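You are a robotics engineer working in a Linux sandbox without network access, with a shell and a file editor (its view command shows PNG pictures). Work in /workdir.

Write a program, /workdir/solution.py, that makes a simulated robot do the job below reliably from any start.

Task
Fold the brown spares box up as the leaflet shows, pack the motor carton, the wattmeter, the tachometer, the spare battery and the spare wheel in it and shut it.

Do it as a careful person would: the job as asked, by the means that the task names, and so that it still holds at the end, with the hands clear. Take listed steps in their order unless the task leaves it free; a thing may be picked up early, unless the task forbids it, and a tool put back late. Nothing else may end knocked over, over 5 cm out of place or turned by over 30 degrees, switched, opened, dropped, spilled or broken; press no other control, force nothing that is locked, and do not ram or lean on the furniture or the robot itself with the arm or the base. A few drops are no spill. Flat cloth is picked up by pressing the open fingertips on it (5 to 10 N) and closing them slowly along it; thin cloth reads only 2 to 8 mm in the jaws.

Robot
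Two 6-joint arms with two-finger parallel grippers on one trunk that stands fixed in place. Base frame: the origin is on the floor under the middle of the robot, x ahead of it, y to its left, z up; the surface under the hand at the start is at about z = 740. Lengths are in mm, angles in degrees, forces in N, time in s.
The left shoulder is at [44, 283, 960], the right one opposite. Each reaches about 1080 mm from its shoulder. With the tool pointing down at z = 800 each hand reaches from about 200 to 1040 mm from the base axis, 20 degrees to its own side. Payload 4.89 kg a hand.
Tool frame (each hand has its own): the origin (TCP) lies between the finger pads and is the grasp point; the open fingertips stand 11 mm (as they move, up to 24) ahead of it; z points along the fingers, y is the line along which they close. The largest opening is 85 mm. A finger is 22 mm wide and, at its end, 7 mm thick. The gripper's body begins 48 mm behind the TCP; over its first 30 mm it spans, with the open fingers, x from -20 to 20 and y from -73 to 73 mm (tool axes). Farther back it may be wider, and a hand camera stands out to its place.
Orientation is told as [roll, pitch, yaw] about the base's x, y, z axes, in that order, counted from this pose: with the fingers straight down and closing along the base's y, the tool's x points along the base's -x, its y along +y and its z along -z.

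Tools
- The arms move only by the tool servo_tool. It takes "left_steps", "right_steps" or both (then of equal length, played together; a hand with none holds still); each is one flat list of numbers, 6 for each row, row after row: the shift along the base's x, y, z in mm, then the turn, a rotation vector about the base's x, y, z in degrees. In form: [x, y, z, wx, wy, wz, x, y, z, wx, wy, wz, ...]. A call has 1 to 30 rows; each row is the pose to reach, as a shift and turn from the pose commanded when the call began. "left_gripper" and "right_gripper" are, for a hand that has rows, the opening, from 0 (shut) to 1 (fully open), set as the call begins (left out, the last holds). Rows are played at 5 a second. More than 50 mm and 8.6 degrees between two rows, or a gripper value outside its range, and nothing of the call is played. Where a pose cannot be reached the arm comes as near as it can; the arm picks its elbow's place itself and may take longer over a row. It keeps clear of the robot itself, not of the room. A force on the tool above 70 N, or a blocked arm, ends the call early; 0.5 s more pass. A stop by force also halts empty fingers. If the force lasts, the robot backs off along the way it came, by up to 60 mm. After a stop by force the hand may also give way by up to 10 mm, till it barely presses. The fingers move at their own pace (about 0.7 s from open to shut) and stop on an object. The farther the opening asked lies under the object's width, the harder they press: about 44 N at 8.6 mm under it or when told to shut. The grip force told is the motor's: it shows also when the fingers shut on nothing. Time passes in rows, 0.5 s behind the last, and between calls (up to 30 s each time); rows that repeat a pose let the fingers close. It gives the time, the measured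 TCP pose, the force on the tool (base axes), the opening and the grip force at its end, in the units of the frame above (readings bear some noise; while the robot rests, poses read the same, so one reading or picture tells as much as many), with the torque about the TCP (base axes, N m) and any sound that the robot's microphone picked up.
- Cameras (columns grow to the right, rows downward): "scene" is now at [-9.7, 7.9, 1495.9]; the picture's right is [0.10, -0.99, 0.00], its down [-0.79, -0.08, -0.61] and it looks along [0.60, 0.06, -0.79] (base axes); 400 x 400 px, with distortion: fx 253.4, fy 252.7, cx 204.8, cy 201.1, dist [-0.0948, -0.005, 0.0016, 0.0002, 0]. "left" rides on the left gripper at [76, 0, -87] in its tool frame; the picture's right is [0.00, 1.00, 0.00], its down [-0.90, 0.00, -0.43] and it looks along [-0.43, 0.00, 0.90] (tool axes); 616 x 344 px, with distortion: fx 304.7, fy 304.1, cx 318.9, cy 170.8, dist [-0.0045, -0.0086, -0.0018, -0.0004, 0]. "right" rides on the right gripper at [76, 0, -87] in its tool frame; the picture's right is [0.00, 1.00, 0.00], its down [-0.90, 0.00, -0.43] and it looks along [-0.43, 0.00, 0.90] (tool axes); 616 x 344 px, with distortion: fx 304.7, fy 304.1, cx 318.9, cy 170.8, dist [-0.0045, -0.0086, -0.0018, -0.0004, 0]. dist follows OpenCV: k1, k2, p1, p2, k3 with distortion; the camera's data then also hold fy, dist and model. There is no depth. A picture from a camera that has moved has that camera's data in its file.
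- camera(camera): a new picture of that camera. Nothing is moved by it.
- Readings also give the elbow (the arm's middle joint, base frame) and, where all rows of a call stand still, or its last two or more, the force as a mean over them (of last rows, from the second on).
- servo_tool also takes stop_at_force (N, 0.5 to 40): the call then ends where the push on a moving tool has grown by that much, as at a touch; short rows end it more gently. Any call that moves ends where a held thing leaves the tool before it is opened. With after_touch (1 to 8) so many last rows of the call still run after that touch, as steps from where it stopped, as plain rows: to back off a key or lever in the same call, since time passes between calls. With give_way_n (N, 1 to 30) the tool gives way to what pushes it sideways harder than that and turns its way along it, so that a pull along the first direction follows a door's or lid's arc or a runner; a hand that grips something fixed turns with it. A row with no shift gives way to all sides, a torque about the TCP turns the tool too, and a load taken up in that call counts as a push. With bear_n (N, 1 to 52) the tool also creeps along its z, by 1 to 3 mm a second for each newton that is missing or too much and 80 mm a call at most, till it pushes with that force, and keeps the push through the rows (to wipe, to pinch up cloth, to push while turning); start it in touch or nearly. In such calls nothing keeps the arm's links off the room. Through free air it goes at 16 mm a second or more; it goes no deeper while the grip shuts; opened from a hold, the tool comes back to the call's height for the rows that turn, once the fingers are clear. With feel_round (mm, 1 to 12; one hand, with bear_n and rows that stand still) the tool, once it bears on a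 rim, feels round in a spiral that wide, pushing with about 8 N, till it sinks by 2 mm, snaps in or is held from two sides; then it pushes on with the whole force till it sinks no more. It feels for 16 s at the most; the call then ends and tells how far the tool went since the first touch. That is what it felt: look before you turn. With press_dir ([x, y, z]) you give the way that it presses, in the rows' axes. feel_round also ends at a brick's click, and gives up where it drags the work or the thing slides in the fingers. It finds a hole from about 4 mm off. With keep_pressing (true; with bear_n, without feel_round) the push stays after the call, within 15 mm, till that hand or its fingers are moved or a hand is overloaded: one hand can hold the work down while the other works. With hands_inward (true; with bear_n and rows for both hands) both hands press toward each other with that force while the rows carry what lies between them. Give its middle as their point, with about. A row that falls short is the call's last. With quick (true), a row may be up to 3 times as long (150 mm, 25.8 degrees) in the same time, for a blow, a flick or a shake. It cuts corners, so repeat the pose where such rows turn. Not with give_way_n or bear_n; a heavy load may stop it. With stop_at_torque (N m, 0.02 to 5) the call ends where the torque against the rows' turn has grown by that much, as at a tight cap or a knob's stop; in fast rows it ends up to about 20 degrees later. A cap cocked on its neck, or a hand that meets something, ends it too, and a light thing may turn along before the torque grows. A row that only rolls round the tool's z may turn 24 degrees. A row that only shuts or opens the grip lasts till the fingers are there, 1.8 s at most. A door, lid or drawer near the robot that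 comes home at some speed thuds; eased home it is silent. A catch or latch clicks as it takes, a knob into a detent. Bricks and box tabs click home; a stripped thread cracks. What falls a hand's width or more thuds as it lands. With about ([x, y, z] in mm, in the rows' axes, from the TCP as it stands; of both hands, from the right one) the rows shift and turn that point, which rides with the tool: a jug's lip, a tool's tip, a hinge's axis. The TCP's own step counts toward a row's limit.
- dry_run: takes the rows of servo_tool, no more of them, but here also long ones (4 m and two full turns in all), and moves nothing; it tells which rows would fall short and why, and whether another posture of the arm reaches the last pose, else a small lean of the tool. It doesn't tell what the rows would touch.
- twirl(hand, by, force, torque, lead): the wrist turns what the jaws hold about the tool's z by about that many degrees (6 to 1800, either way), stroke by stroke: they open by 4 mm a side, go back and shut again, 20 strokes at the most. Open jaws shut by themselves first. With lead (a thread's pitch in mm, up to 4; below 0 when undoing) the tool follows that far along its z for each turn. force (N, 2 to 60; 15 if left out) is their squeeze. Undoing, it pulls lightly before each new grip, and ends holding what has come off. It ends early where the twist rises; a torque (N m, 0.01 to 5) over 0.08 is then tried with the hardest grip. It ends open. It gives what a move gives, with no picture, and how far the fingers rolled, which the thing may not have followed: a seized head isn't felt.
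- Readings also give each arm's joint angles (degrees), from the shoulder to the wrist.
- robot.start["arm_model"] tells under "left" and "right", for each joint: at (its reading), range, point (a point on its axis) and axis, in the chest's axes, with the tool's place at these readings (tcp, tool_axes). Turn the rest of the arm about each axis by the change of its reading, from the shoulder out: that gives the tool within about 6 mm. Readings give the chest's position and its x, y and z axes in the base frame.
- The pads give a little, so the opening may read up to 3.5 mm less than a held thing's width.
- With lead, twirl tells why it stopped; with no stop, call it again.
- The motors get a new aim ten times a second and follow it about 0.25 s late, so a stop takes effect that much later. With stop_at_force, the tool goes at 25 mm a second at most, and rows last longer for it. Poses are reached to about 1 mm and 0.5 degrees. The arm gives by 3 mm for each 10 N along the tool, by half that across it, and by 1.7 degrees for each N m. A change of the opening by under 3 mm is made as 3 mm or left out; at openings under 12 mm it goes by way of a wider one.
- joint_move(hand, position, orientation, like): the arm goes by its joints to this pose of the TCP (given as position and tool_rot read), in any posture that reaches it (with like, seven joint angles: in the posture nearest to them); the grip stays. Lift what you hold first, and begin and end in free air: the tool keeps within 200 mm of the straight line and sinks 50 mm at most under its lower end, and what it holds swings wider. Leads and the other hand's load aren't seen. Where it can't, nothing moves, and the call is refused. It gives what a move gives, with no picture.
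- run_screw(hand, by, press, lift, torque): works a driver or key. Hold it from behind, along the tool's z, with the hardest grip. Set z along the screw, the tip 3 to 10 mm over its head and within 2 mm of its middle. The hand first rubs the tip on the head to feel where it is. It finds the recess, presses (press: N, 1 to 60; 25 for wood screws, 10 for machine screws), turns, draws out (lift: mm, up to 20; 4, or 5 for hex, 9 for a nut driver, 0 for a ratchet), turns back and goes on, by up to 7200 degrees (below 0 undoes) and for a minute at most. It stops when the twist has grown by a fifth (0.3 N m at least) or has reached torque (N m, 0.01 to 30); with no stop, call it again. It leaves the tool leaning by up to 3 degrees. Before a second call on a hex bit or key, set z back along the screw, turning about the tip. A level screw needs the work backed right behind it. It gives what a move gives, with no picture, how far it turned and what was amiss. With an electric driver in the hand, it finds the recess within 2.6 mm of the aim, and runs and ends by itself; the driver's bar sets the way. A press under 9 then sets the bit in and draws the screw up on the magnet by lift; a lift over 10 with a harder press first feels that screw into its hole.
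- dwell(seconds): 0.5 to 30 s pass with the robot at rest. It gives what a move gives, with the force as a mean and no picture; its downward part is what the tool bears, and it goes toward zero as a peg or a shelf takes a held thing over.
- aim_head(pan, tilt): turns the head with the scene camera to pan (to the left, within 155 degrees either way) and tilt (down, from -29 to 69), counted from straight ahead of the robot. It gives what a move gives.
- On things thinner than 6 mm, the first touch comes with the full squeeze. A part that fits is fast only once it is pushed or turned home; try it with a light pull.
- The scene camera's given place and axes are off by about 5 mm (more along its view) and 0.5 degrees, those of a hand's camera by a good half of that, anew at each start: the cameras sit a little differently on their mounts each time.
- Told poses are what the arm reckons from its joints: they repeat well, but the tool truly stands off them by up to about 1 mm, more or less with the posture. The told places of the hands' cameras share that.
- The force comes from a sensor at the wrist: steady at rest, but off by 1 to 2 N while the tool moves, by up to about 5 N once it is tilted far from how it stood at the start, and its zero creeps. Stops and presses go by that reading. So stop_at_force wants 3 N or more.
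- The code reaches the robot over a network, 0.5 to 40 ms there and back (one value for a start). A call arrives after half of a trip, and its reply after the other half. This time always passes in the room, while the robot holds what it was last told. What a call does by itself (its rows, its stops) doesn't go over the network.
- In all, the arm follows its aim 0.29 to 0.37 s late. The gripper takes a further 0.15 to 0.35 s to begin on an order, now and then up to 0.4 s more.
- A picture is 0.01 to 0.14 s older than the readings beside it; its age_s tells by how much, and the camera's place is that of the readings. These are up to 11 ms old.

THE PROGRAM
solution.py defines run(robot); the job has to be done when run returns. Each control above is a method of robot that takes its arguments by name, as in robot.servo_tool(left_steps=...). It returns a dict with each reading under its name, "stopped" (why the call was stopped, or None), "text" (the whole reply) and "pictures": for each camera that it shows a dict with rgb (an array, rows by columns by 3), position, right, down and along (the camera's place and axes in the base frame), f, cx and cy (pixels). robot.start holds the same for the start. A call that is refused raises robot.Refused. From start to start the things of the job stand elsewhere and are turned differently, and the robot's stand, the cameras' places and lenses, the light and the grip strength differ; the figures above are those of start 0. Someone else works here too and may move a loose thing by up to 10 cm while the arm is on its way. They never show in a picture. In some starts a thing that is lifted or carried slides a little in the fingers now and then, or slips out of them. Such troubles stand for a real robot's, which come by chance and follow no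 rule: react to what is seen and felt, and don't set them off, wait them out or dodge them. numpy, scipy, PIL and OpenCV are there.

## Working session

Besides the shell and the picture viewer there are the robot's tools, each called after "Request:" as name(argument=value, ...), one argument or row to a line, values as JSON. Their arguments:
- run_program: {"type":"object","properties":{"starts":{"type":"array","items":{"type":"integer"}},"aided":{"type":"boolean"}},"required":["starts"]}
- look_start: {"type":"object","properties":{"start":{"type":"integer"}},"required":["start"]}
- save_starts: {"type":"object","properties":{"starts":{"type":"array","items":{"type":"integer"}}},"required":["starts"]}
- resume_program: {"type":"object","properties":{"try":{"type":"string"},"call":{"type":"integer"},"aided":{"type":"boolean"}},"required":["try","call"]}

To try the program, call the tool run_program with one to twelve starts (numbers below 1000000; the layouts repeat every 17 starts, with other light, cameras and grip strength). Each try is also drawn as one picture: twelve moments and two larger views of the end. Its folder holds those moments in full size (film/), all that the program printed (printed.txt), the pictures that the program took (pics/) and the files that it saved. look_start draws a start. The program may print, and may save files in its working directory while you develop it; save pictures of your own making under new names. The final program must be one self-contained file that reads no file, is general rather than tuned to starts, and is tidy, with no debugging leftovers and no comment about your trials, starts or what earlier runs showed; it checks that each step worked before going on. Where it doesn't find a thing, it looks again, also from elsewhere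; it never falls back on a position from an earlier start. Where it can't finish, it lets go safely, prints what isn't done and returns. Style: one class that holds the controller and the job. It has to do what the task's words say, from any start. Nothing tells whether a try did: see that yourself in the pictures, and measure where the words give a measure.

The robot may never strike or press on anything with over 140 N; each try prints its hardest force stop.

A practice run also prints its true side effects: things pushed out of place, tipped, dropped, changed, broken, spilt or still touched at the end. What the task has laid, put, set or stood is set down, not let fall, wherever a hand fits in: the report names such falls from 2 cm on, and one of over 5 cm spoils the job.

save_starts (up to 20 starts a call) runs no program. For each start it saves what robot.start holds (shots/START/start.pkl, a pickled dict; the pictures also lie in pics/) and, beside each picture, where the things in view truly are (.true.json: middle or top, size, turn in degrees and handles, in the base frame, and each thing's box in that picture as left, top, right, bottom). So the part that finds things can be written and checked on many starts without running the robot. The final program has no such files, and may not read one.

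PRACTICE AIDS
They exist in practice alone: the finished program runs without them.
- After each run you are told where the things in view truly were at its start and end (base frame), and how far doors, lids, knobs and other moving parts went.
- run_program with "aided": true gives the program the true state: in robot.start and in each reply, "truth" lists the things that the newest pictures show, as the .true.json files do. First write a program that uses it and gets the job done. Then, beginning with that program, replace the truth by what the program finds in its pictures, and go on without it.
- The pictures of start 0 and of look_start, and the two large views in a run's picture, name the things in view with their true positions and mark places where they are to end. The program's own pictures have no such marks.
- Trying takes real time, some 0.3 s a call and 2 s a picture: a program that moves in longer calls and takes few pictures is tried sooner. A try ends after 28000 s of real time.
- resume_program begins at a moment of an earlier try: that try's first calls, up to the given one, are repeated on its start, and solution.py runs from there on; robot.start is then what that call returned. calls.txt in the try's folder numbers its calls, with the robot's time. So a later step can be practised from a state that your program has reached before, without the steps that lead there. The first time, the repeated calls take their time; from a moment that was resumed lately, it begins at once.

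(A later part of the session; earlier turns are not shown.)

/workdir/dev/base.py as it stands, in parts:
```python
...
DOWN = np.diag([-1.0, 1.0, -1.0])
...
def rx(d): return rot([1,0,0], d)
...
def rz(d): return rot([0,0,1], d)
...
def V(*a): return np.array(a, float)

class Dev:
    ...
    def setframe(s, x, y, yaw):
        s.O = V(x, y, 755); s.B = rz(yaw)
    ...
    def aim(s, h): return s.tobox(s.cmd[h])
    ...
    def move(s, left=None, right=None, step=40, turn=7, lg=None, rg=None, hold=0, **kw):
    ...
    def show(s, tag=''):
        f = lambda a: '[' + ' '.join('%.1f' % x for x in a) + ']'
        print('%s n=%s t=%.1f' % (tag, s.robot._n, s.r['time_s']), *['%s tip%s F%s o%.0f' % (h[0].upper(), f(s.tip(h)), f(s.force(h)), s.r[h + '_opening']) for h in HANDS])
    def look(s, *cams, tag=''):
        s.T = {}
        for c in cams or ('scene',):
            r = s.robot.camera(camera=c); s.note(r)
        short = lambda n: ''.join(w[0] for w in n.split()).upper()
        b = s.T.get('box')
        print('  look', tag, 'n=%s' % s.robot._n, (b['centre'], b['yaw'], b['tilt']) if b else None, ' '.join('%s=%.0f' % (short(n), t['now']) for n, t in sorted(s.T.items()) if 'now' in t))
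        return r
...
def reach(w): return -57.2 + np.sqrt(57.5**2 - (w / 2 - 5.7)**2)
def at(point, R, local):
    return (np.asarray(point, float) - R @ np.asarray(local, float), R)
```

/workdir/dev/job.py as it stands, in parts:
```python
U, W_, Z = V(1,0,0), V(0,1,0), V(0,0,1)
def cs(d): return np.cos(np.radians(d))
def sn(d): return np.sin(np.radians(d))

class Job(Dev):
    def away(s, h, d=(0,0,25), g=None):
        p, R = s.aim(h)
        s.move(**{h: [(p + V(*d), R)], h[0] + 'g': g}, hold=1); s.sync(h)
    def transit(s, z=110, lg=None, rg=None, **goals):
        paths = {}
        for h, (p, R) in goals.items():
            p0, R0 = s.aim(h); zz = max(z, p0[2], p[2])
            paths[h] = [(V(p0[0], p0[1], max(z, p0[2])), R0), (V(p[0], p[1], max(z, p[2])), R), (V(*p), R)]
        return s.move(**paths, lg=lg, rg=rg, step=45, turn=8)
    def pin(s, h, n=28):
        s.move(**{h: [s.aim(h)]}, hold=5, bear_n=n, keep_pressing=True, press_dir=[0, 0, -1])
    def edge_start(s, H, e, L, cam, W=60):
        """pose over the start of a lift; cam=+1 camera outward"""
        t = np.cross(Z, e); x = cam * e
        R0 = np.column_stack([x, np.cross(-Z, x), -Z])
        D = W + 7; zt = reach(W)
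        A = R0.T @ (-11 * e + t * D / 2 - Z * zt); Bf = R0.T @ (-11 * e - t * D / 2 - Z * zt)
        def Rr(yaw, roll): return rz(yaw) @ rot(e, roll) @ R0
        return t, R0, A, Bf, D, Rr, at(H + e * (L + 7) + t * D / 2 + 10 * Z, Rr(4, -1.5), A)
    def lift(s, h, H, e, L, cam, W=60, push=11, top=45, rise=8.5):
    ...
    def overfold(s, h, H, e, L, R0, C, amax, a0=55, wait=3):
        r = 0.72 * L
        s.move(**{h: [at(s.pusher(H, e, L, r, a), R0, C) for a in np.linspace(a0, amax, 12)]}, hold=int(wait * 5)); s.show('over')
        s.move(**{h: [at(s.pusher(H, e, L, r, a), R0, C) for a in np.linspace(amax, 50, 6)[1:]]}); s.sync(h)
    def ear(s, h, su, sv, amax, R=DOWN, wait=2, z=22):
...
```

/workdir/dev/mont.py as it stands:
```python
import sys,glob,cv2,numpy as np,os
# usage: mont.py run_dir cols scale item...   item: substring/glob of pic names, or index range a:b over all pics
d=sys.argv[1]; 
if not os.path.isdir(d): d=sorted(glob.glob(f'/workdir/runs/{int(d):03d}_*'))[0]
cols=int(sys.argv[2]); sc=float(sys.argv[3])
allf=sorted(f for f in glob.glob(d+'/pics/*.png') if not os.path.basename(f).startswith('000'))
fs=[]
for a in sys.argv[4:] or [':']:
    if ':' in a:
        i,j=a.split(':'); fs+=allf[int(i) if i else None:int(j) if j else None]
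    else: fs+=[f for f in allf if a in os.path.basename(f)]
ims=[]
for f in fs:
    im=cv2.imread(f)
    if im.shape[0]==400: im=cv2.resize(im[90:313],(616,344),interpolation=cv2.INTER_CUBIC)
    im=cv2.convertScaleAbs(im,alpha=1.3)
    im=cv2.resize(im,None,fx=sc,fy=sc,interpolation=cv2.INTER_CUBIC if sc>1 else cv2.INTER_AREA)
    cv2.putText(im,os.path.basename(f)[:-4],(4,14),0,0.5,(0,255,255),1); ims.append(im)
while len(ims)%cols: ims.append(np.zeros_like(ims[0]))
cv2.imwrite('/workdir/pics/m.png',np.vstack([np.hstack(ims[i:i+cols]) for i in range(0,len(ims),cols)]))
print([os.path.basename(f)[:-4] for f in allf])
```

View /workdir/pics/l1.png

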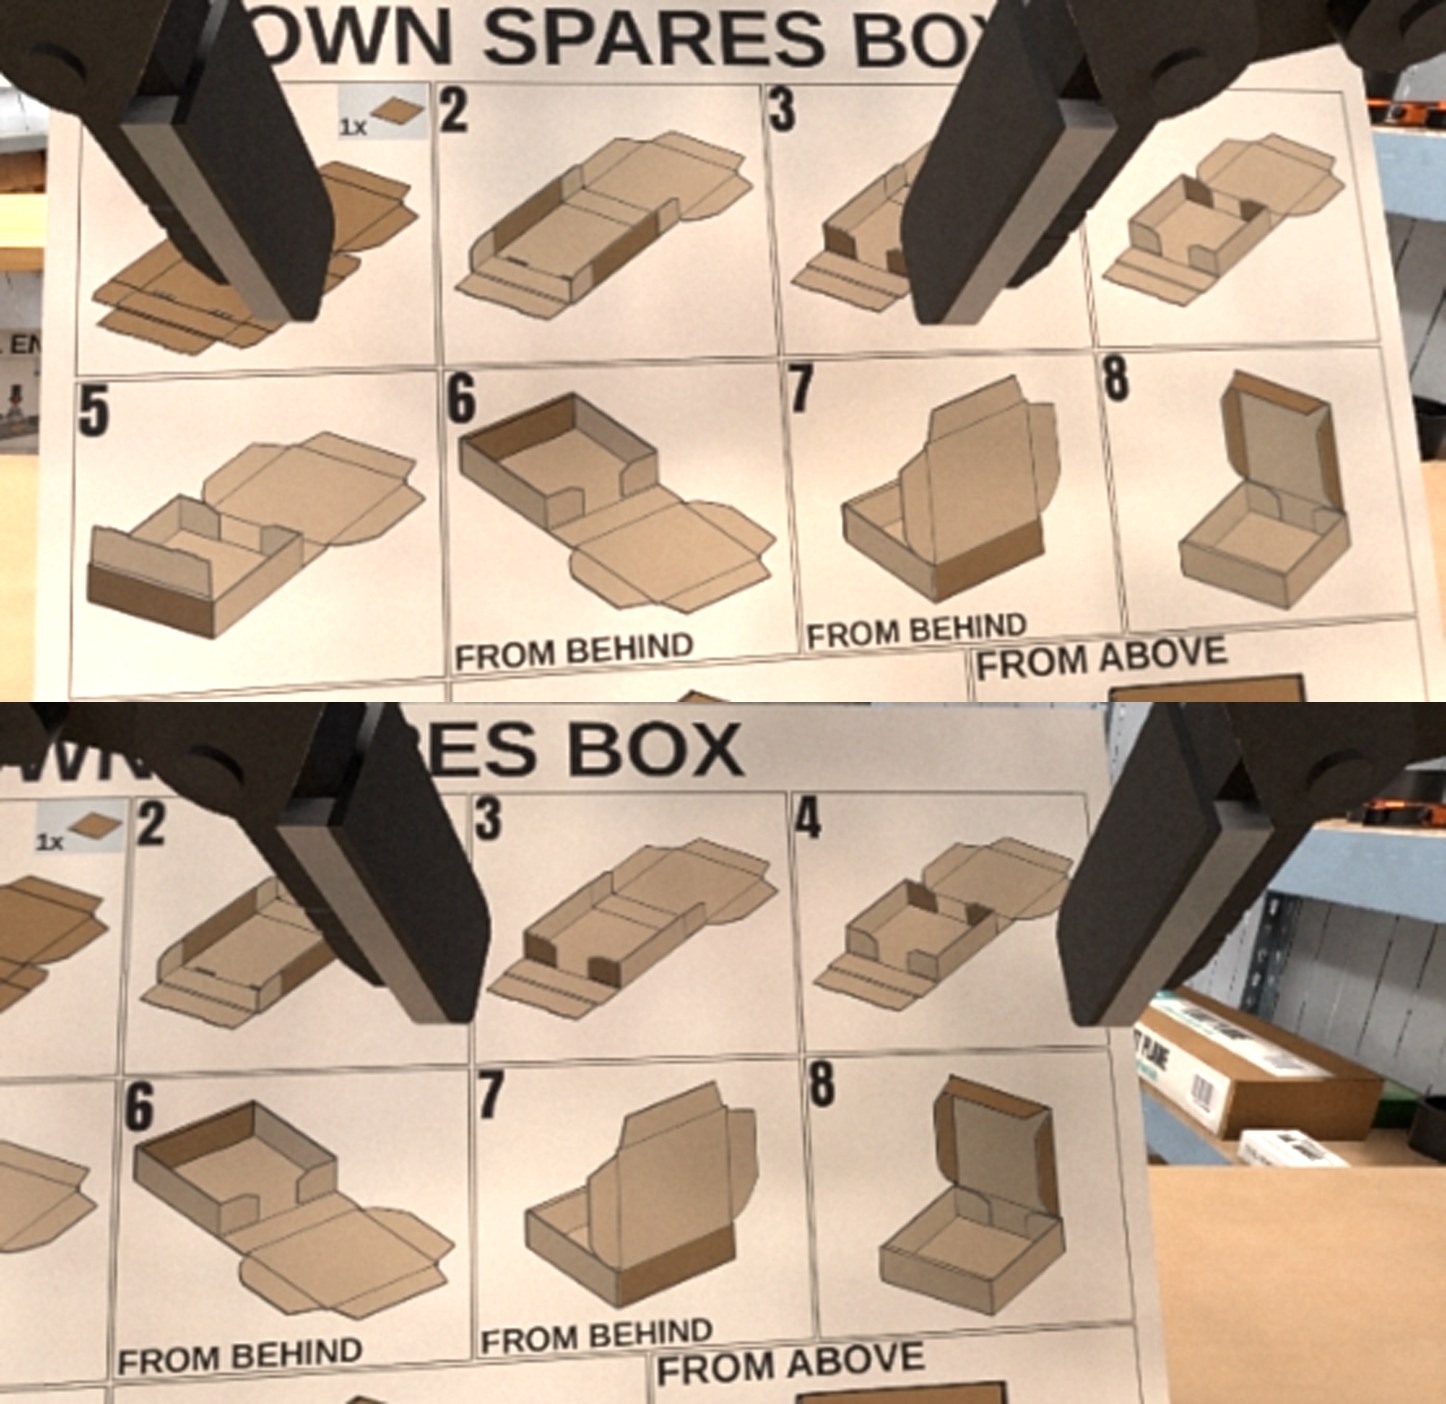

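```bash
cd /workdir && cat >> dev/job.py <<'EOF'
    def ang(s, tag=''):
        short = lambda n: ''.join(w[0] for w in n.split()).upper()
        T = {t['name'].replace('brown spares box ', '').replace('brown spares box','box'): t for t in s.r.get('truth', [])}
        b = T.get('box')
        print('  ang', tag, (b['centre'], b['yaw'], b['tilt']) if b else None, ' '.join('%s=%.0f' % (short(n), t['now']) for n, t in sorted(T.items()) if 'now' in t))
def mk(x):
    """vertical tool with its x axis along x"""
    x = np.asarray(x, float); return np.column_stack([x, np.cross(-Z, x), -Z])
EOF
cat > dev/e4.py <<'EOF'
def run(robot):
    s = Job(robot); s.setframe(573,-150,-0.6)
    s.look('right')
    R0 = mk(W_); C = V(-11,0,reach(50))
    H = V(0,96.5,1.5)
    def pt(a, r): return H + W_*(r*cs(a)+1.5) + Z*r*sn(a)
    s.move(left=[at(V(0,175,72),R0,C)]+[at(V(0,v,z),R0,C) for v,z in ((150,88),(125,96),(110,98))], step=12); s.show('a'); s.ang()
    for v,z in ((98,98),(85,96),(72,90)):
        s.move(left=[at(V(0,v,z),R0,C)], step=8); s.show('a'); s.ang()
    s.look('right','left')
    for v,z in ((60,80),(55,68),(52,56)):
        s.move(left=[at(V(0,v,z),R0,C)], step=6); s.show('a'); s.ang()
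    s.look('right','left')
EOF
cat dev/base.py dev/job.py dev/e4.py > solution.py
```

```text
(no output)
```

Request:
resume_program(
  try="014_start1",
  call=56,
  aided=true,
)

```text
start 1: the program ran to its end; ended at 143 s after 12 calls; force stops 0; side effects: order box is still touched; order box inner is still touched; picture: runs/015_start1/film.png
truly, at the start (base frame, mm): brown spares box middle [640.0, -114.0, 756.0], turned 179.0 degrees; motor carton middle [733.0, 239.0, 766.0], turned -91.0 degrees; brown spares box inside top [640.0, -115.0, 758.0], turned 179.0 degrees; wattmeter middle [643.0, 240.0, 765.0], turned -91.0 degrees; tachometer middle [553.0, 240.0, 765.0], turned -91.0 degrees; spare battery middle [736.0, 128.0, 766.0], turned -178.0 degrees; spare wheel middle [562.0, 142.0, 763.0], turned -91.0 degrees; brown spares box right side middle [522.0, -113.0, 756.0], turned to 0.0 degrees (shut 90.0, open 0.0); brown spares box right back ear middle [521.0, -235.0, 756.0], turned to 0.0 degrees (shut 90.0, open 0.0); packing board middle [635.0, -155.0, 747.0], turned -91.0 degrees; brown spares box back wall middle [639.0, -237.0, 756.0], turned to -0.0 degrees (shut 90.0, open 0.0); brown spares box right front ear middle [523.0, 10.0, 756.0], turned to -0.0 degrees (shut 90.0, open 0.0); brown spares box front wall middle [641.0, 10.0, 756.0], turned to -0.0 degrees (shut 90.0, open 0.0); brown spares box right lid wing middle [530.0, -358.0, 756.0], turned to 0.0 degrees (shut 90.0, open 0.0); brown spares box wall top middle [641.0, 39.0, 756.0], turned to -0.0 degrees (shut 90.0, open 0.0); brown spares box left side middle [758.0, -115.0, 756.0], turned to 0.0 degrees (shut 90.0, open 0.0)
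truly, at the end (base frame, mm): brown spares box middle [573.0, -150.0, 756.0], turned 179.0 degrees; motor carton middle [734.0, 239.0, 766.0], turned -91.0 degrees; brown spares box inside top [573.0, -152.0, 758.0], turned 179.0 degrees; wattmeter middle [644.0, 239.0, 765.0], turned -91.0 degrees; tachometer middle [554.0, 240.0, 765.0], turned -91.0 degrees; spare battery middle [737.0, 128.0, 766.0], turned -178.0 degrees; spare wheel middle [563.0, 142.0, 763.0], turned -91.0 degrees; brown spares box inner wall middle [574.0, -92.0, 819.0], turned to 23.5 degrees (shut 90.0, open 0.0); brown spares box wall top middle [574.0, -64.0, 811.0], turned to 45.2 degrees (shut 90.0, open 0.0); brown spares box front wall middle [574.0, -58.0, 783.0], turned to 98.1 degrees (shut 90.0, open 0.0); packing board middle [635.0, -156.0, 747.0], turned -91.0 degrees; brown spares box left front ear middle [650.0, -75.0, 788.0], turned to 126.2 degrees (shut 90.0, open 0.0); brown spares box right front ear middle [498.0, -74.0, 788.0], turned to 126.4 degrees (shut 90.0, open 0.0); brown spares box back wall middle [572.0, -274.0, 756.0], turned to 0.1 degrees (shut 90.0, open 0.0); brown spares box left back ear middle [643.0, -248.0, 790.0], turned to 82.1 degrees (shut 90.0, open 0.0); brown spares box right back ear middle [501.0, -247.0, 790.0], turned to 81.2 degrees (shut 90.0, open 0.0)
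truly, parts that move: brown spares box right side turns from 90 (shut) to 0 (open) degrees: 0 at the start, 0 to 136.3 on the way, 69.2 at the end; brown spares box right back ear turns from 90 (shut) to 0 (open) degrees: 0 at the start, -3.5 to 144.4 on the way, 81.2 at the end; brown spares box back wall turns from 90 (shut) to 0 (open) degrees: -0 at the start, -0 to 0.1 on the way, 0.1 at the end; brown spares box right front ear turns from 90 (shut) to 0 (open) degrees: -0 at the start, -3.5 to 126.4 on the way, 126.4 at the end; brown spares box front wall turns from 90 (shut) to 0 (open) degrees: -0 at the start, -0 to 98.2 on the way, 98.1 at the end; brown spares box right lid wing turns from 90 (shut) to 0 (open) degrees: 0 at the start, 0 to 0 on the way, 0 at the end; brown spares box wall top turns from 90 (shut) to 0 (open) degrees: -0 at the start, -0 to 45.2 on the way, 45.2 at the end; brown spares box left side turns from 90 (shut) to 0 (open) degrees: 0 at the start, 0 to 136.1 on the way, 69.2 at the end
  look  n=2 ([573.0, -150.0, 756.0], 179.0, 0) BW=0 FW=36 IW=9 LBE=82 LS=73 RBE=81 RS=74 WT=10
a n=3 t=136.3 L tip[-0.1 120.8 94.8] F[-0.5 2.0 0.9] o50 R tip[-0.0 -19.5 2.4] F[-3.4 -0.3 25.3] o0
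  ang  ([573.0, -150.0, 756.0], 179.0, 0) BW=0 FW=75 IW=8 LBE=82 LS=69 RBE=81 RS=69 WT=9
a n=4 t=137.4 L tip[-0.3 108.6 94.9] F[1.4 1.9 0.3] o50 R tip[0.1 -19.5 2.4] F[-3.2 -0.3 25.6] o0
  ang  ([573.0, -150.0, 756.0], 179.0, 0) BW=0 FW=84 IW=7 LBE=82 LS=69 RBE=81 RS=69 WT=8
a n=5 t=138.4 L tip[0.2 96.2 93.9] F[-0.3 2.8 0.4] o50 R tip[0.1 -19.5 2.4] F[-3.3 -0.0 25.6] o0
  ang  ([573.0, -150.0, 756.0], 179.0, 0) BW=0 FW=91 IW=7 LBE=82 LS=69 RBE=81 RS=69 WT=8
a n=6 t=139.5 L tip[0.3 82.7 88.4] F[1.0 2.8 2.7] o50 R tip[0.1 -19.5 2.4] F[-2.9 -0.3 24.9] o0
  ang  ([573.0, -150.0, 756.0], 179.0, 0) BW=0 FW=96 IW=10 LBE=82 LS=69 RBE=81 RS=69 WT=12
  look  n=8 ([573.0, -150.0, 756.0], 179.0, 0) BW=0 FW=97 IW=10 LBE=82 LS=69 RBE=81 RS=69 WT=12
a n=9 t=140.8 L tip[0.3 70.3 78.8] F[-2.1 1.5 3.6] o50 R tip[0.1 -19.5 2.4] F[-2.6 -0.1 25.3] o0
  ang  ([573.0, -150.0, 756.0], 179.0, 0) BW=0 FW=97 IW=14 LBE=82 LFE=112 RBE=81 RFE=112 WT=30
a n=10 t=142.1 L tip[0.5 64.7 69.4] F[-0.5 -0.9 8.9] o50 R tip[0.2 -19.4 2.4] F[-2.6 -0.2 25.2] o0
  ang  ([573.0, -150.0, 756.0], 179.0, 0) BW=0 FW=98 IW=14 LBE=82 LFE=121 RBE=81 RFE=121 WT=45
a n=11 t=143.3 L tip[0.9 61.8 63.1] F[-1.7 2.0 21.1] o53 R tip[0.2 -19.5 2.4] F[-1.8 -0.2 24.4] o0
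  ang  ([573.0, -150.0, 756.0], 179.0, 0) BW=0 FW=98 IW=23 LBE=82 LFE=126 RBE=81 RFE=126 WT=45
  look  n=13 ([573.0, -150.0, 756.0], 179.0, 0) BW=0 FW=98 IW=24 LBE=82 LFE=126 RBE=81 RFE=126 WT=45
```

```bash
cd /workdir
cat > dev/e5.py <<'EOF'
def run(robot):
    s = Job(robot); s.setframe(640,-114,-0.6)
    RL = rx(-25)@DOWN
    H=V(-91.5,-25,0)
    s.transit(left=(V(35,65,12),RL), right=s.edge_start(H,-U,54,1)[-1], lg=0, rg=60/85)
    s.pin('left'); s.show('pin')
    R0,C=s.lift('right',H,-U,54,1)
    s.overfold('right',H,-U,54,R0,C,152,wait=5); s.look('right')
    s.away('left',(0,15,60))
    R=rz(90)@DOWN
    s.transit(z=85,left=(V(0,120,120),RL),right=(V(-93,-25,22),R),rg=.6)
    s.move(right=[(V(-91,-25,22),R)],rg=0,hold=4); s.show('grip')
    s.move(right=[(V(-161,-60,22),R)],step=15); s.show('drag')
    s.away('right',(0,0,0),.5); s.away('right',(0,0,70)); s.look('right')
    b=s.T['box']; s.setframe(b['centre'][0],b['centre'][1],-0.6)
    H=V(91.5,-25,0)
    s.transit(left=(V(-30,65,12),RL), right=s.edge_start(H,U,54,-1)[-1], lg=0, rg=60/85)
    s.pin('left'); s.show('pin')
    R0,C=s.lift('right',H,U,54,-1)
    s.overfold('right',H,U,54,R0,C,152,wait=5); s.look('right')
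    s.away('left',(0,15,60))
    RR = rx(20)@DOWN
    s.transit(left=(V(-60,140,100),DOWN), right=(V(0,-65,12),RR), rg=0)
    s.pin('right',20)
    s.ear('left',-1,1,150,wait=3); s.look('left')
    s.ear('left',1,1,150,wait=3); s.look('left')
    s.away('right',(0,-15,60))
    s.transit(right=(V(60,-140,100),DOWN), left=(V(0,30,12),rx(-20)@DOWN))
    s.pin('left',20)
    s.ear('right',1,-1,150,wait=3); s.look('right')
    s.ear('right',-1,-1,150,wait=3); s.look('right')
    s.away('left',(0,15,70))
    b=s.T['box']; s.setframe(b['centre'][0],b['centre'][1],-0.6)
    H=V(0,96.5,0)
    s.transit(left=s.edge_start(H,W_,112.5,1,44)[-1], right=(V(0,-50,12),RR), lg=44/85)
    s.pin('right',25); s.look('right')
    R0,C=s.lift('left',H,W_,112.5,1,44,push=8); s.ang()
    R0 = mk(W_); C = V(-11,0,reach(44))
    s.move(left=[at(V(0,v,z),R0,C) for v,z in ((175,72),(150,88),(125,96),(98,98),(85,96))], step=12); s.show('a'); s.ang()
    s.look('left','right')
EOF
cat dev/base.py dev/job.py dev/e5.py > solution.py
```

```text
(no output)
```

Request:
run_program(
  starts=[1],
  aided=true,
)

```text
start 1: the program ran to its end; ended at 146 s after 60 calls; force stops 0; side effects: order box is still touched; order box inner is still touched; picture: runs/016_start1/film.png
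truly, at the start (base frame, mm): brown spares box middle [640.0, -114.0, 756.0], turned 179.0 degrees; motor carton middle [733.0, 239.0, 766.0], turned -91.0 degrees; brown spares box inside top [640.0, -115.0, 758.0], turned 179.0 degrees; wattmeter middle [643.0, 240.0, 765.0], turned -91.0 degrees; tachometer middle [553.0, 240.0, 765.0], turned -91.0 degrees; spare battery middle [736.0, 128.0, 766.0], turned -178.0 degrees; spare wheel middle [562.0, 142.0, 763.0], turned -91.0 degrees; brown spares box right side middle [522.0, -113.0, 756.0], turned to 0.0 degrees (shut 90.0, open 0.0); brown spares box right back ear middle [521.0, -235.0, 756.0], turned to 0.0 degrees (shut 90.0, open 0.0); packing board middle [635.0, -155.0, 747.0], turned -91.0 degrees; brown spares box back wall middle [639.0, -237.0, 756.0], turned to -0.0 degrees (shut 90.0, open 0.0); brown spares box right front ear middle [523.0, 10.0, 756.0], turned to -0.0 degrees (shut 90.0, open 0.0); brown spares box front wall middle [641.0, 10.0, 756.0], turned to -0.0 degrees (shut 90.0, open 0.0); brown spares box right lid wing middle [530.0, -358.0, 756.0], turned to 0.0 degrees (shut 90.0, open 0.0); brown spares box wall top middle [641.0, 39.0, 756.0], turned to -0.0 degrees (shut 90.0, open 0.0); brown spares box left side middle [758.0, -115.0, 756.0], turned to 0.0 degrees (shut 90.0, open 0.0)
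truly, at the end (base frame, mm): brown spares box middle [572.0, -151.0, 756.0], turned 179.0 degrees; motor carton middle [734.0, 239.0, 766.0], turned -91.0 degrees; brown spares box inside top [572.0, -152.0, 758.0], turned 179.0 degrees; wattmeter middle [644.0, 239.0, 765.0], turned -91.0 degrees; tachometer middle [554.0, 240.0, 765.0], turned -91.0 degrees; spare battery middle [737.0, 128.0, 766.0], turned -178.0 degrees; spare wheel middle [563.0, 142.0, 763.0], turned -91.0 degrees; brown spares box inner wall middle [573.0, -64.0, 841.0], turned to 7.5 degrees (shut 90.0, open 0.0); brown spares box wall top middle [573.0, -56.0, 813.0], turned to 9.2 degrees (shut 90.0, open 0.0); brown spares box back wall middle [570.0, -274.0, 756.0], turned to 0.1 degrees (shut 90.0, open 0.0); brown spares box left back ear middle [639.0, -248.0, 788.0], turned to 84.2 degrees (shut 90.0, open 0.0); brown spares box right back ear middle [504.0, -247.0, 787.0], turned to 82.9 degrees (shut 90.0, open 0.0); packing board middle [635.0, -156.0, 747.0], turned -91.0 degrees; brown spares box front wall middle [573.0, -55.0, 783.0], turned to 91.0 degrees (shut 90.0, open 0.0); brown spares box right front ear middle [506.0, -59.0, 787.0], turned to 93.5 degrees (shut 90.0, open 0.0); brown spares box left front ear middle [641.0, -60.0, 788.0], turned to 93.1 degrees (shut 90.0, open 0.0)
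truly, parts that move: brown spares box right side turns from 90 (shut) to 0 (open) degrees: 0 at the start, 0 to 146.2 on the way, 80.7 at the end; brown spares box right back ear turns from 90 (shut) to 0 (open) degrees: 0 at the start, -27.5 to 147.2 on the way, 82.9 at the end; brown spares box back wall turns from 90 (shut) to 0 (open) degrees: -0 at the start, -0 to 0.1 on the way, 0.1 at the end; brown spares box right front ear turns from 90 (shut) to 0 (open) degrees: -0 at the start, -27.6 to 147.2 on the way, 93.5 at the end; brown spares box front wall turns from 90 (shut) to 0 (open) degrees: -0 at the start, -0 to 91 on the way, 91 at the end; brown spares box right lid wing turns from 90 (shut) to 0 (open) degrees: 0 at the start, 0 to 0 on the way, 0 at the end; brown spares box wall top turns from 90 (shut) to 0 (open) degrees: -0 at the start, -0 to 12 on the way, 9.2 at the end; brown spares box left side turns from 90 (shut) to 0 (open) degrees: 0 at the start, 0 to 145.1 on the way, 79.5 at the end
-24.2 6.4] F[0.1 0.6 -0.8] o60
   # ['stopped in row 9 (right hand): the force on the tool changed']
down n=21 t=50.2 L tip[-29.7 64.2 4.0] F[-6.1 2.4 27.2] o0 R tip[164.1 -23.8 -5.1] F[-1.5 -0.5 2.2] o60
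bear n=22 t=53.1 L tip[-29.7 64.2 3.9] F[-6.6 2.1 27.4] o0 R tip[156.6 -24.1 -4.2] F[10.2 0.6 -0.4] o60
   edge off -2.5 z 0.0
22 n=23 t=58.0 L tip[-30.1 63.8 3.9] F[-7.6 1.7 27.6] o0 R tip[152.6 -27.1 11.0] F[11.5 -2.9 -0.9] o60
top n=24 t=59.8 L tip[-30.2 63.8 3.9] F[-7.4 1.5 27.2] o0 R tip[139.9 -27.1 30.1] F[7.9 -3.2 1.4] o61
over n=26 t=68.7 L tip[-30.1 63.8 3.9] F[-5.9 -0.2 26.8] o0 R tip[68.2 -24.7 19.5] F[6.6 -0.9 8.0] o61
  look  n=28 ([570.0, -149.0, 756.0], 179.0, 0) FW=0 IW=-0 LBE=-9 LFE=-9 LS=84 RFE=-12 RS=85 WT=-0
ear n=33 t=85.2 L tip[-62.7 67.6 22.9] F[0.6 -0.1 -0.5] o0 R tip[0.6 -65.3 2.5] F[-3.5 0.1 19.5] o0
  look  n=35 ([570.0, -150.0, 756.0], 179.0, 0) BW=0 FW=-0 IW=-0 LBE=-9 LS=84 RBE=-12 RFE=83 WT=-0
ear n=37 t=96.0 L tip[60.7 67.1 22.8] F[-0.8 0.1 0.0] o0 R tip[1.0 -65.4 2.5] F[-2.8 -0.1 18.8] o0
  look  n=39 ([570.0, -150.0, 756.0], 179.0, 0) BW=0 FW=-0 IW=-0 LBE=-9 LFE=82 LS=80 RBE=-12 WT=0
ear n=44 t=111.4 L tip[0.1 29.8 3.8] F[-4.5 2.0 19.4] o0 R tip[62.3 -67.4 22.5] F[-0.4 -0.4 0.0] o0
  look  n=46 ([571.0, -150.0, 756.0], 179.0, 0) BW=0 FW=0 LBE=84 LFE=82 LS=80 RFE=83 RS=80 WT=0
ear n=48 t=122.2 L tip[0.4 29.7 3.8] F[-2.8 1.9 20.3] o0 R tip[-61.8 -67.2 22.5] F[0.9 -0.7 -0.2] o0
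  look  n=50 ([571.0, -150.0, 756.0], 179.0, 0) BW=0 FW=0 LFE=82 LS=80 RBE=83 RFE=83 RS=81 WT=0
  look  n=54 ([571.0, -150.0, 756.0], 179.0, 0) BW=0 FW=0 IW=-0 LBE=84 LS=80 RBE=83 RS=81 WT=0
   # ['stopped in row 8 (left hand): the force on the tool changed ']
down n=55 t=133.2 L tip[-2.1 227.4 -0.8] F[-0.1 -0.0 0.2] o44 R tip[-0.1 -50.3 2.5] F[-5.5 0.0 23.5] o0
bear n=56 t=136.1 L tip[-1.3 219.0 -0.9] F[0.9 9.1 2.2] o44 R tip[0.1 -50.4 2.5] F[-4.9 -0.8 23.6] o0
   edge off -3.0 z 0.5
22 n=57 t=140.9 L tip[0.2 209.8 37.1] F[0.3 5.4 -1.2] o44 R tip[0.5 -50.9 2.5] F[-3.8 -1.9 23.2] o0
top n=58 t=142.8 L tip[0.1 183.9 74.6] F[0.8 3.6 0.8] o44 R tip[0.6 -50.9 2.5] F[-3.7 -1.6 23.0] o0
  ang  ([572.0, -151.0, 756.0], 179.0, 0) BW=0 FW=36 IW=11 LBE=84 LS=80 RBE=83 RS=81 WT=12
a n=59 t=146.1 L tip[-0.9 94.3 94.2] F[-0.0 2.6 0.0] o44 R tip[0.8 -50.8 2.5] F[-3.6 -2.5 25.4] o0
  ang  ([572.0, -151.0, 756.0], 179.0, 0) BW=0 FW=91 IW=8 LBE=84 LFE=93 RBE=83 RFE=93 WT=9
  look  n=61 ([572.0, -151.0, 756.0], 179.0, 0) BW=0 FW=91 IW=8 LBE=84 LFE=93 RBE=83 RFE=94 WT=9
```

```bash
cd /workdir && cat > dev/e6.py <<'EOF'
def run(robot):
    s = Job(robot); s.setframe(572,-151,-0.6)
    s.look('right')
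    R0 = mk(W_)
    s.move(left=[(V(0,120,95),R0),(V(0,170,85),R0),(V(0,200,85),R0)], step=25); s.ang()
    s.move(left=[(V(0,200,75),DOWN)], lg=0, turn=8.5); s.ang()
    w=42
    def P(v,z,w=0): return (V(0,v+7+w/2,z-reach(w)),DOWN)   # inner finger's back at v, tip at z
    s.move(left=[P(170,75),P(140,90),P(110,98),P(90,97)],step=15); s.show('a'); s.ang()
    for v,z in ((75,91),(64,81),(57,70),(54,58)):
        s.move(left=[P(v,z)],step=6); s.show('a'); s.ang()
    s.look('right','left')
    s.move(left=[P(50.5,57,w)],lg=w/85,step=8,hold=2); s.show('open'); s.ang()
    for z in (45,33,20,9):
        s.move(left=[P(50.5,z,w)],step=6); s.show('a'); s.ang()
    s.look('right','left')
    for w in (32,22,14,6):
        s.move(left=[P(92.5-w if w>9 else 92.5-7.5,8,w)],lg=w/85,hold=1); s.show('c'); s.ang()
    s.look('right','left')
EOF
cat dev/base.py dev/job.py dev/e6.py > solution.py; tail -4 runs/016_start1/calls.txt
```

```text
57 142.8 s servo_tool
58 146.1 s servo_tool
59 146.1 s camera
60 146.1 s camera
```

Request:
resume_program(
  try="016_start1",
  call=58,
  aided=true,
)

```text
start 1: the program ran to its end; ended at 173 s after 23 calls; force stops 0; side effects: order box is still touched; order box inner is still touched; picture: runs/017_start1/film.png
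truly, at the start (base frame, mm): brown spares box middle [640.0, -114.0, 756.0], turned 179.0 degrees; motor carton middle [733.0, 239.0, 766.0], turned -91.0 degrees; brown spares box inside top [640.0, -115.0, 758.0], turned 179.0 degrees; wattmeter middle [643.0, 240.0, 765.0], turned -91.0 degrees; tachometer middle [553.0, 240.0, 765.0], turned -91.0 degrees; spare battery middle [736.0, 128.0, 766.0], turned -178.0 degrees; spare wheel middle [562.0, 142.0, 763.0], turned -91.0 degrees; brown spares box right side middle [522.0, -113.0, 756.0], turned to 0.0 degrees (shut 90.0, open 0.0); brown spares box right back ear middle [521.0, -235.0, 756.0], turned to 0.0 degrees (shut 90.0, open 0.0); packing board middle [635.0, -155.0, 747.0], turned -91.0 degrees; brown spares box back wall middle [639.0, -237.0, 756.0], turned to -0.0 degrees (shut 90.0, open 0.0); brown spares box right front ear middle [523.0, 10.0, 756.0], turned to -0.0 degrees (shut 90.0, open 0.0); brown spares box front wall middle [641.0, 10.0, 756.0], turned to -0.0 degrees (shut 90.0, open 0.0); brown spares box right lid wing middle [530.0, -358.0, 756.0], turned to 0.0 degrees (shut 90.0, open 0.0); brown spares box wall top middle [641.0, 39.0, 756.0], turned to -0.0 degrees (shut 90.0, open 0.0); brown spares box left side middle [758.0, -115.0, 756.0], turned to 0.0 degrees (shut 90.0, open 0.0)
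truly, at the end (base frame, mm): brown spares box middle [572.0, -150.0, 756.0], turned 179.0 degrees; motor carton middle [734.0, 239.0, 766.0], turned -91.0 degrees; brown spares box inside top [572.0, -152.0, 758.0], turned 179.0 degrees; wattmeter middle [644.0, 239.0, 765.0], turned -91.0 degrees; tachometer middle [554.0, 240.0, 765.0], turned -91.0 degrees; spare battery middle [737.0, 128.0, 766.0], turned -178.0 degrees; spare wheel middle [563.0, 142.0, 763.0], turned -91.0 degrees; brown spares box front wall middle [574.0, -38.0, 778.0], turned to 52.8 degrees (shut 90.0, open 0.0); brown spares box inner wall middle [573.0, -48.0, 811.0], turned to 76.3 degrees (shut 90.0, open 0.0); brown spares box wall top middle [574.0, -22.0, 802.0], turned to 39.0 degrees (shut 90.0, open 0.0); brown spares box left front ear middle [638.0, -55.0, 785.0], turned to 84.2 degrees (shut 90.0, open 0.0); brown spares box right front ear middle [509.0, -54.0, 785.0], turned to 84.2 degrees (shut 90.0, open 0.0); brown spares box back wall middle [571.0, -274.0, 756.0], turned to 0.1 degrees (shut 90.0, open 0.0); brown spares box left back ear middle [636.0, -247.0, 785.0], turned to 84.2 degrees (shut 90.0, open 0.0); brown spares box right back ear middle [507.0, -247.0, 785.0], turned to 82.8 degrees (shut 90.0, open 0.0); packing board middle [635.0, -156.0, 747.0], turned -91.0 degrees
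truly, parts that move: brown spares box right side turns from 90 (shut) to 0 (open) degrees: 0 at the start, 0 to 146.2 on the way, 80.5 at the end; brown spares box right back ear turns from 90 (shut) to 0 (open) degrees: 0 at the start, -27.5 to 147.2 on the way, 82.8 at the end; brown spares box back wall turns from 90 (shut) to 0 (open) degrees: -0 at the start, -0 to 0.1 on the way, 0.1 at the end; brown spares box right front ear turns from 90 (shut) to 0 (open) degrees: -0 at the start, -27.6 to 147.2 on the way, 84.2 at the end; brown spares box front wall turns from 90 (shut) to 0 (open) degrees: -0 at the start, -0 to 91.7 on the way, 52.8 at the end; brown spares box right lid wing turns from 90 (shut) to 0 (open) degrees: 0 at the start, 0 to 0 on the way, 0 at the end; brown spares box wall top turns from 90 (shut) to 0 (open) degrees: -0 at the start, -0 to 40.9 on the way, 39 at the end; brown spares box left side turns from 90 (shut) to 0 (open) degrees: 0 at the start, 0 to 145.1 on the way, 79.3 at the end
0.8 2.2 5.7] o0 R tip[0.1 -49.6 2.4] F[-2.3 -1.9 25.0] o0
  ang  ([572.0, -151.0, 756.0], 179.0, 0) BW=0 FW=92 IW=32 LBE=84 LFE=98 RBE=83 RFE=99 WT=38
a n=9 t=159.4 L tip[1.3 61.3 60.7] F[-0.0 4.7 8.0] o0 R tip[0.1 -49.6 2.4] F[-2.1 -2.7 24.6] o0
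  ang  ([572.0, -151.0, 756.0], 179.0, 0) BW=0 FW=91 IW=59 LBE=84 LFE=96 RBE=83 RFE=97 WT=32
  look  n=11 ([572.0, -151.0, 756.0], 179.0, 0) BW=0 FW=91 IW=59 LBE=84 LFE=96 RBE=83 RFE=97 WT=32
open n=12 t=161.1 L tip[1.7 77.6 60.3] F[0.2 -0.1 5.1] o44 R tip[0.1 -49.6 2.4] F[-2.0 -2.0 25.0] o0
  ang  ([572.0, -151.0, 756.0], 179.0, 0) BW=0 FW=73 IW=54 LBE=84 LFE=86 RBE=83 RFE=86 WT=36
a n=13 t=163.0 L tip[1.7 77.0 52.5] F[-1.7 -0.2 13.6] o49 R tip[0.2 -49.6 2.4] F[-1.7 -2.0 24.7] o0
  ang  ([572.0, -151.0, 756.0], 179.0, 0) BW=0 FW=76 IW=59 LBE=84 LFE=88 RBE=83 RFE=88 WT=41
a n=14 t=165.0 L tip[2.0 75.4 39.2] F[-0.8 -4.8 9.5] o49 R tip[0.2 -49.6 2.4] F[-1.8 -1.4 24.8] o0
  ang  ([572.0, -151.0, 756.0], 179.0, 0) BW=0 FW=76 IW=72 LBE=84 LFE=87 RBE=83 RFE=87 WT=37
a n=15 t=166.2 L tip[2.0 75.3 26.2] F[-0.2 -4.7 10.4] o53 R tip[0.2 -49.5 2.4] F[-1.9 -1.0 25.2] o0
  ang  ([572.0, -150.0, 756.0], 179.0, 0) BW=0 FW=77 IW=79 LBE=84 LFE=88 RBE=83 RFE=88 WT=32
   # ['stopped in row 2 (left hand): the held thing left the tool; ']
a n=16 t=167.9 L tip[2.4 78.0 15.9] F[1.1 1.0 3.8] o56 R tip[0.5 -49.8 2.6] F[-2.0 -1.4 24.7] o0
  ang  ([572.0, -150.0, 756.0], 179.0, 0) BW=0 FW=74 IW=72 LBE=84 LFE=87 RBE=83 RFE=87 WT=38
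  look  n=18 ([572.0, -150.0, 756.0], 179.0, 0) BW=0 FW=74 IW=72 LBE=84 LFE=87 RBE=83 RFE=87 WT=38
   # ['stopped in row 2 (left hand): the held thing left the tool; ']
c n=19 t=169.3 L tip[2.3 80.6 16.3] F[-0.0 0.7 4.1] o56 R tip[0.5 -49.7 2.6] F[-2.6 -1.4 26.0] o0
  ang  ([572.0, -150.0, 756.0], 179.0, 0) BW=0 FW=72 IW=73 LBE=84 LFE=87 RBE=83 RFE=87 WT=38
c n=20 t=170.4 L tip[2.5 87.1 12.3] F[4.3 -1.8 13.2] o60 R tip[0.5 -49.7 2.6] F[-1.5 -1.3 25.1] o0
  ang  ([572.0, -150.0, 756.0], 179.0, 0) BW=0 FW=63 IW=74 LBE=84 LFE=86 RBE=83 RFE=86 WT=39
c n=21 t=171.5 L tip[2.2 92.7 9.4] F[3.3 1.3 7.7] o65 R tip[0.5 -49.7 2.6] F[-1.9 -1.3 25.0] o0
  ang  ([572.0, -150.0, 756.0], 179.0, 0) BW=0 FW=55 IW=76 LBE=84 LFE=85 RBE=83 RFE=85 WT=39
c n=22 t=172.5 L tip[2.1 95.2 8.7] F[2.3 1.3 6.9] o65 R tip[0.5 -49.7 2.6] F[-1.8 -1.5 24.8] o0
  ang  ([572.0, -150.0, 756.0], 179.0, 0) BW=0 FW=53 IW=76 LBE=84 LFE=84 RBE=83 RFE=84 WT=39
  look  n=24 ([572.0, -150.0, 756.0], 179.0, 0) BW=0 FW=53 IW=76 LBE=84 LFE=84 RBE=83 RFE=84 WT=39
```

```bash
cd /workdir && head -14 runs/017_start1/printed.txt | cut -c1-200; python3 dev/mont.py 17 2 1.2 1:
```

```text
  look  n=2 ([572.0, -151.0, 756.0], 179.0, 0) BW=0 FW=91 IW=8 LBE=84 LFE=93 RBE=83 RFE=93 WT=9
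  ang  ([572.0, -151.0, 756.0], 179.0, 0) BW=0 FW=43 IW=1 LBE=84 LS=79 RBE=83 RS=80 WT=1
  ang  ([572.0, -151.0, 756.0], 179.0, 0) BW=0 FW=43 IW=1 LBE=84 LS=79 RBE=83 RS=80 WT=1
a n=5 t=154.4 L tip[1.2 96.4 98.9] F[-0.8 0.6 6.1] o0 R tip[-0.0 -49.7 2.4] F[-2.2 -2.2 24.8] o0
  ang  ([572.0, -151.0, 756.0], 179.0, 0) BW=0 FW=72 IW=17 LBE=84 LFE=85 RBE=83 RS=80 WT=28
a n=6 t=155.6 L tip[1.6 80.9 92.5] F[1.4 -0.3 3.5] o0 R tip[-0.0 -49.7 2.4] F[-2.7 -2.1 25.3] o0
  ang  ([572.0, -151.0, 756.0], 179.0, 0) BW=0 FW=78 IW=17 LBE=84 LFE=87 RBE=83 RFE=87 WT=38
a n=7 t=156.9 L tip[1.2 70.4 81.3] F[-0.3 2.0 3.1] o0 R tip[0.1 -49.6 2.4] F[-2.5 -1.8 25.1] o0
  ang  ([572.0, -151.0, 756.0], 179.0, 0) BW=0 FW=92 IW=14 LBE=84 LFE=97 RBE=83 RFE=98 WT=36
a n=8 t=158.2 L tip[1.3 64.3 71.5] F[0.8 2.2 5.7] o0 R tip[0.1 -49.6 2.4] F[-2.3 -1.9 25.0] o0
  ang  ([572.0, -151.0, 756.0], 179.0, 0) BW=0 FW=92 IW=32 LBE=84 LFE=98 RBE=83 RFE=99 WT=38
a n=9 t=159.4 L tip[1.3 61.3 60.7] F[-0.0 4.7 8.0] o0 R tip[0.1 -49.6 2.4] F[-2.1 -2.7 24.6] o0
  ang  ([572.0, -151.0, 756.0], 179.0, 0) BW=0 FW=91 IW=59 LBE=84 LFE=96 RBE=83 RFE=97 WT=32
  look  n=11 ([572.0, -151.0, 756.0], 179.0, 0) BW=0 FW=91 IW=59 LBE=84 LFE=96 RBE=83 RFE=97 WT=32
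['080_right', '089_right', '090_left', '097_right', '098_left', '104_right', '105_left']
```

View /workdir/pics/m.png

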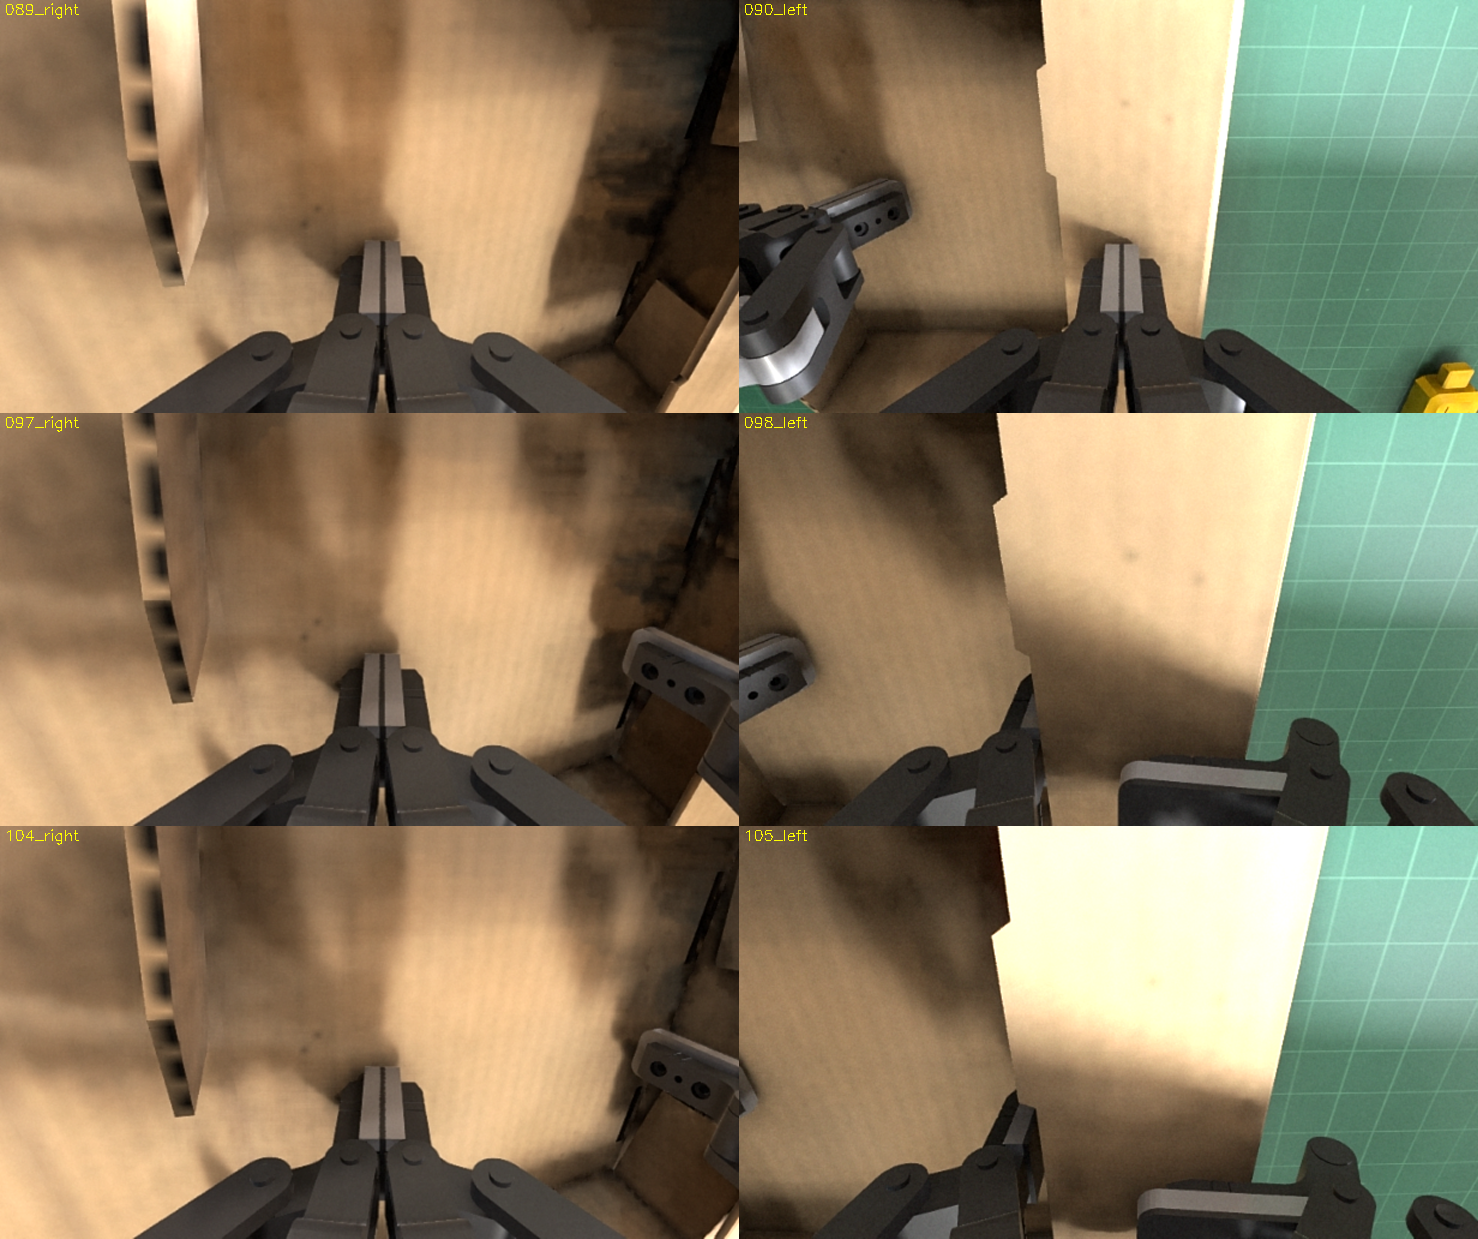

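```bash
cd /workdir && cat > dev/e6.py <<'EOF'
def run(robot):
    s = Job(robot); s.setframe(572,-151,-0.6)
    s.look('right')
    w=54
    R0 = mk(W_); C = V(-11,0,reach(w))
    s.move(left=[at(V(0,v,z),R0,C) for v,z in ((85,96),(72,90),(60,80),(53,70),(49,62))], step=6, lg=w/85); s.show('kink'); s.ang()
    A = V(0,-w/2,reach(w))     # pad edge of the inner finger
    p = s.aim('left'); I = p[0]+p[1]@A; print(I)
    I1 = V(-15,57,62)
    s.move(left=[at(I+(I1-I)*k, rz(90*k)@R0, A) for k in np.linspace(0,1,12)[1:]]); s.show('yaw'); s.ang()
    s.move(left=[at(V(-15,v,z), rx(-t)@DOWN, A) for v,z,t in ((57,62,8),(57,60,16),(55,55,20))], step=6); s.show('tilt'); s.ang()
    s.look('left')
    for v,z,t in ((51,45,18),(48,33,12),(46,22,6),(45,10,0)):
        s.move(left=[at(V(-15,v,z), rx(-t)@DOWN, A)], step=6); s.show('down'); s.ang()
    s.look('right','left')
    for w in (44,34,24,15,6):
        s.move(left=[(V(-15,98.5-max(w,9)/2,8-reach(w)),DOWN)],lg=w/85,hold=1); s.show('c'); s.ang()
    s.look('right','left')
EOF
cat dev/base.py dev/job.py dev/e6.py > solution.py
```

```text
(no output)
```

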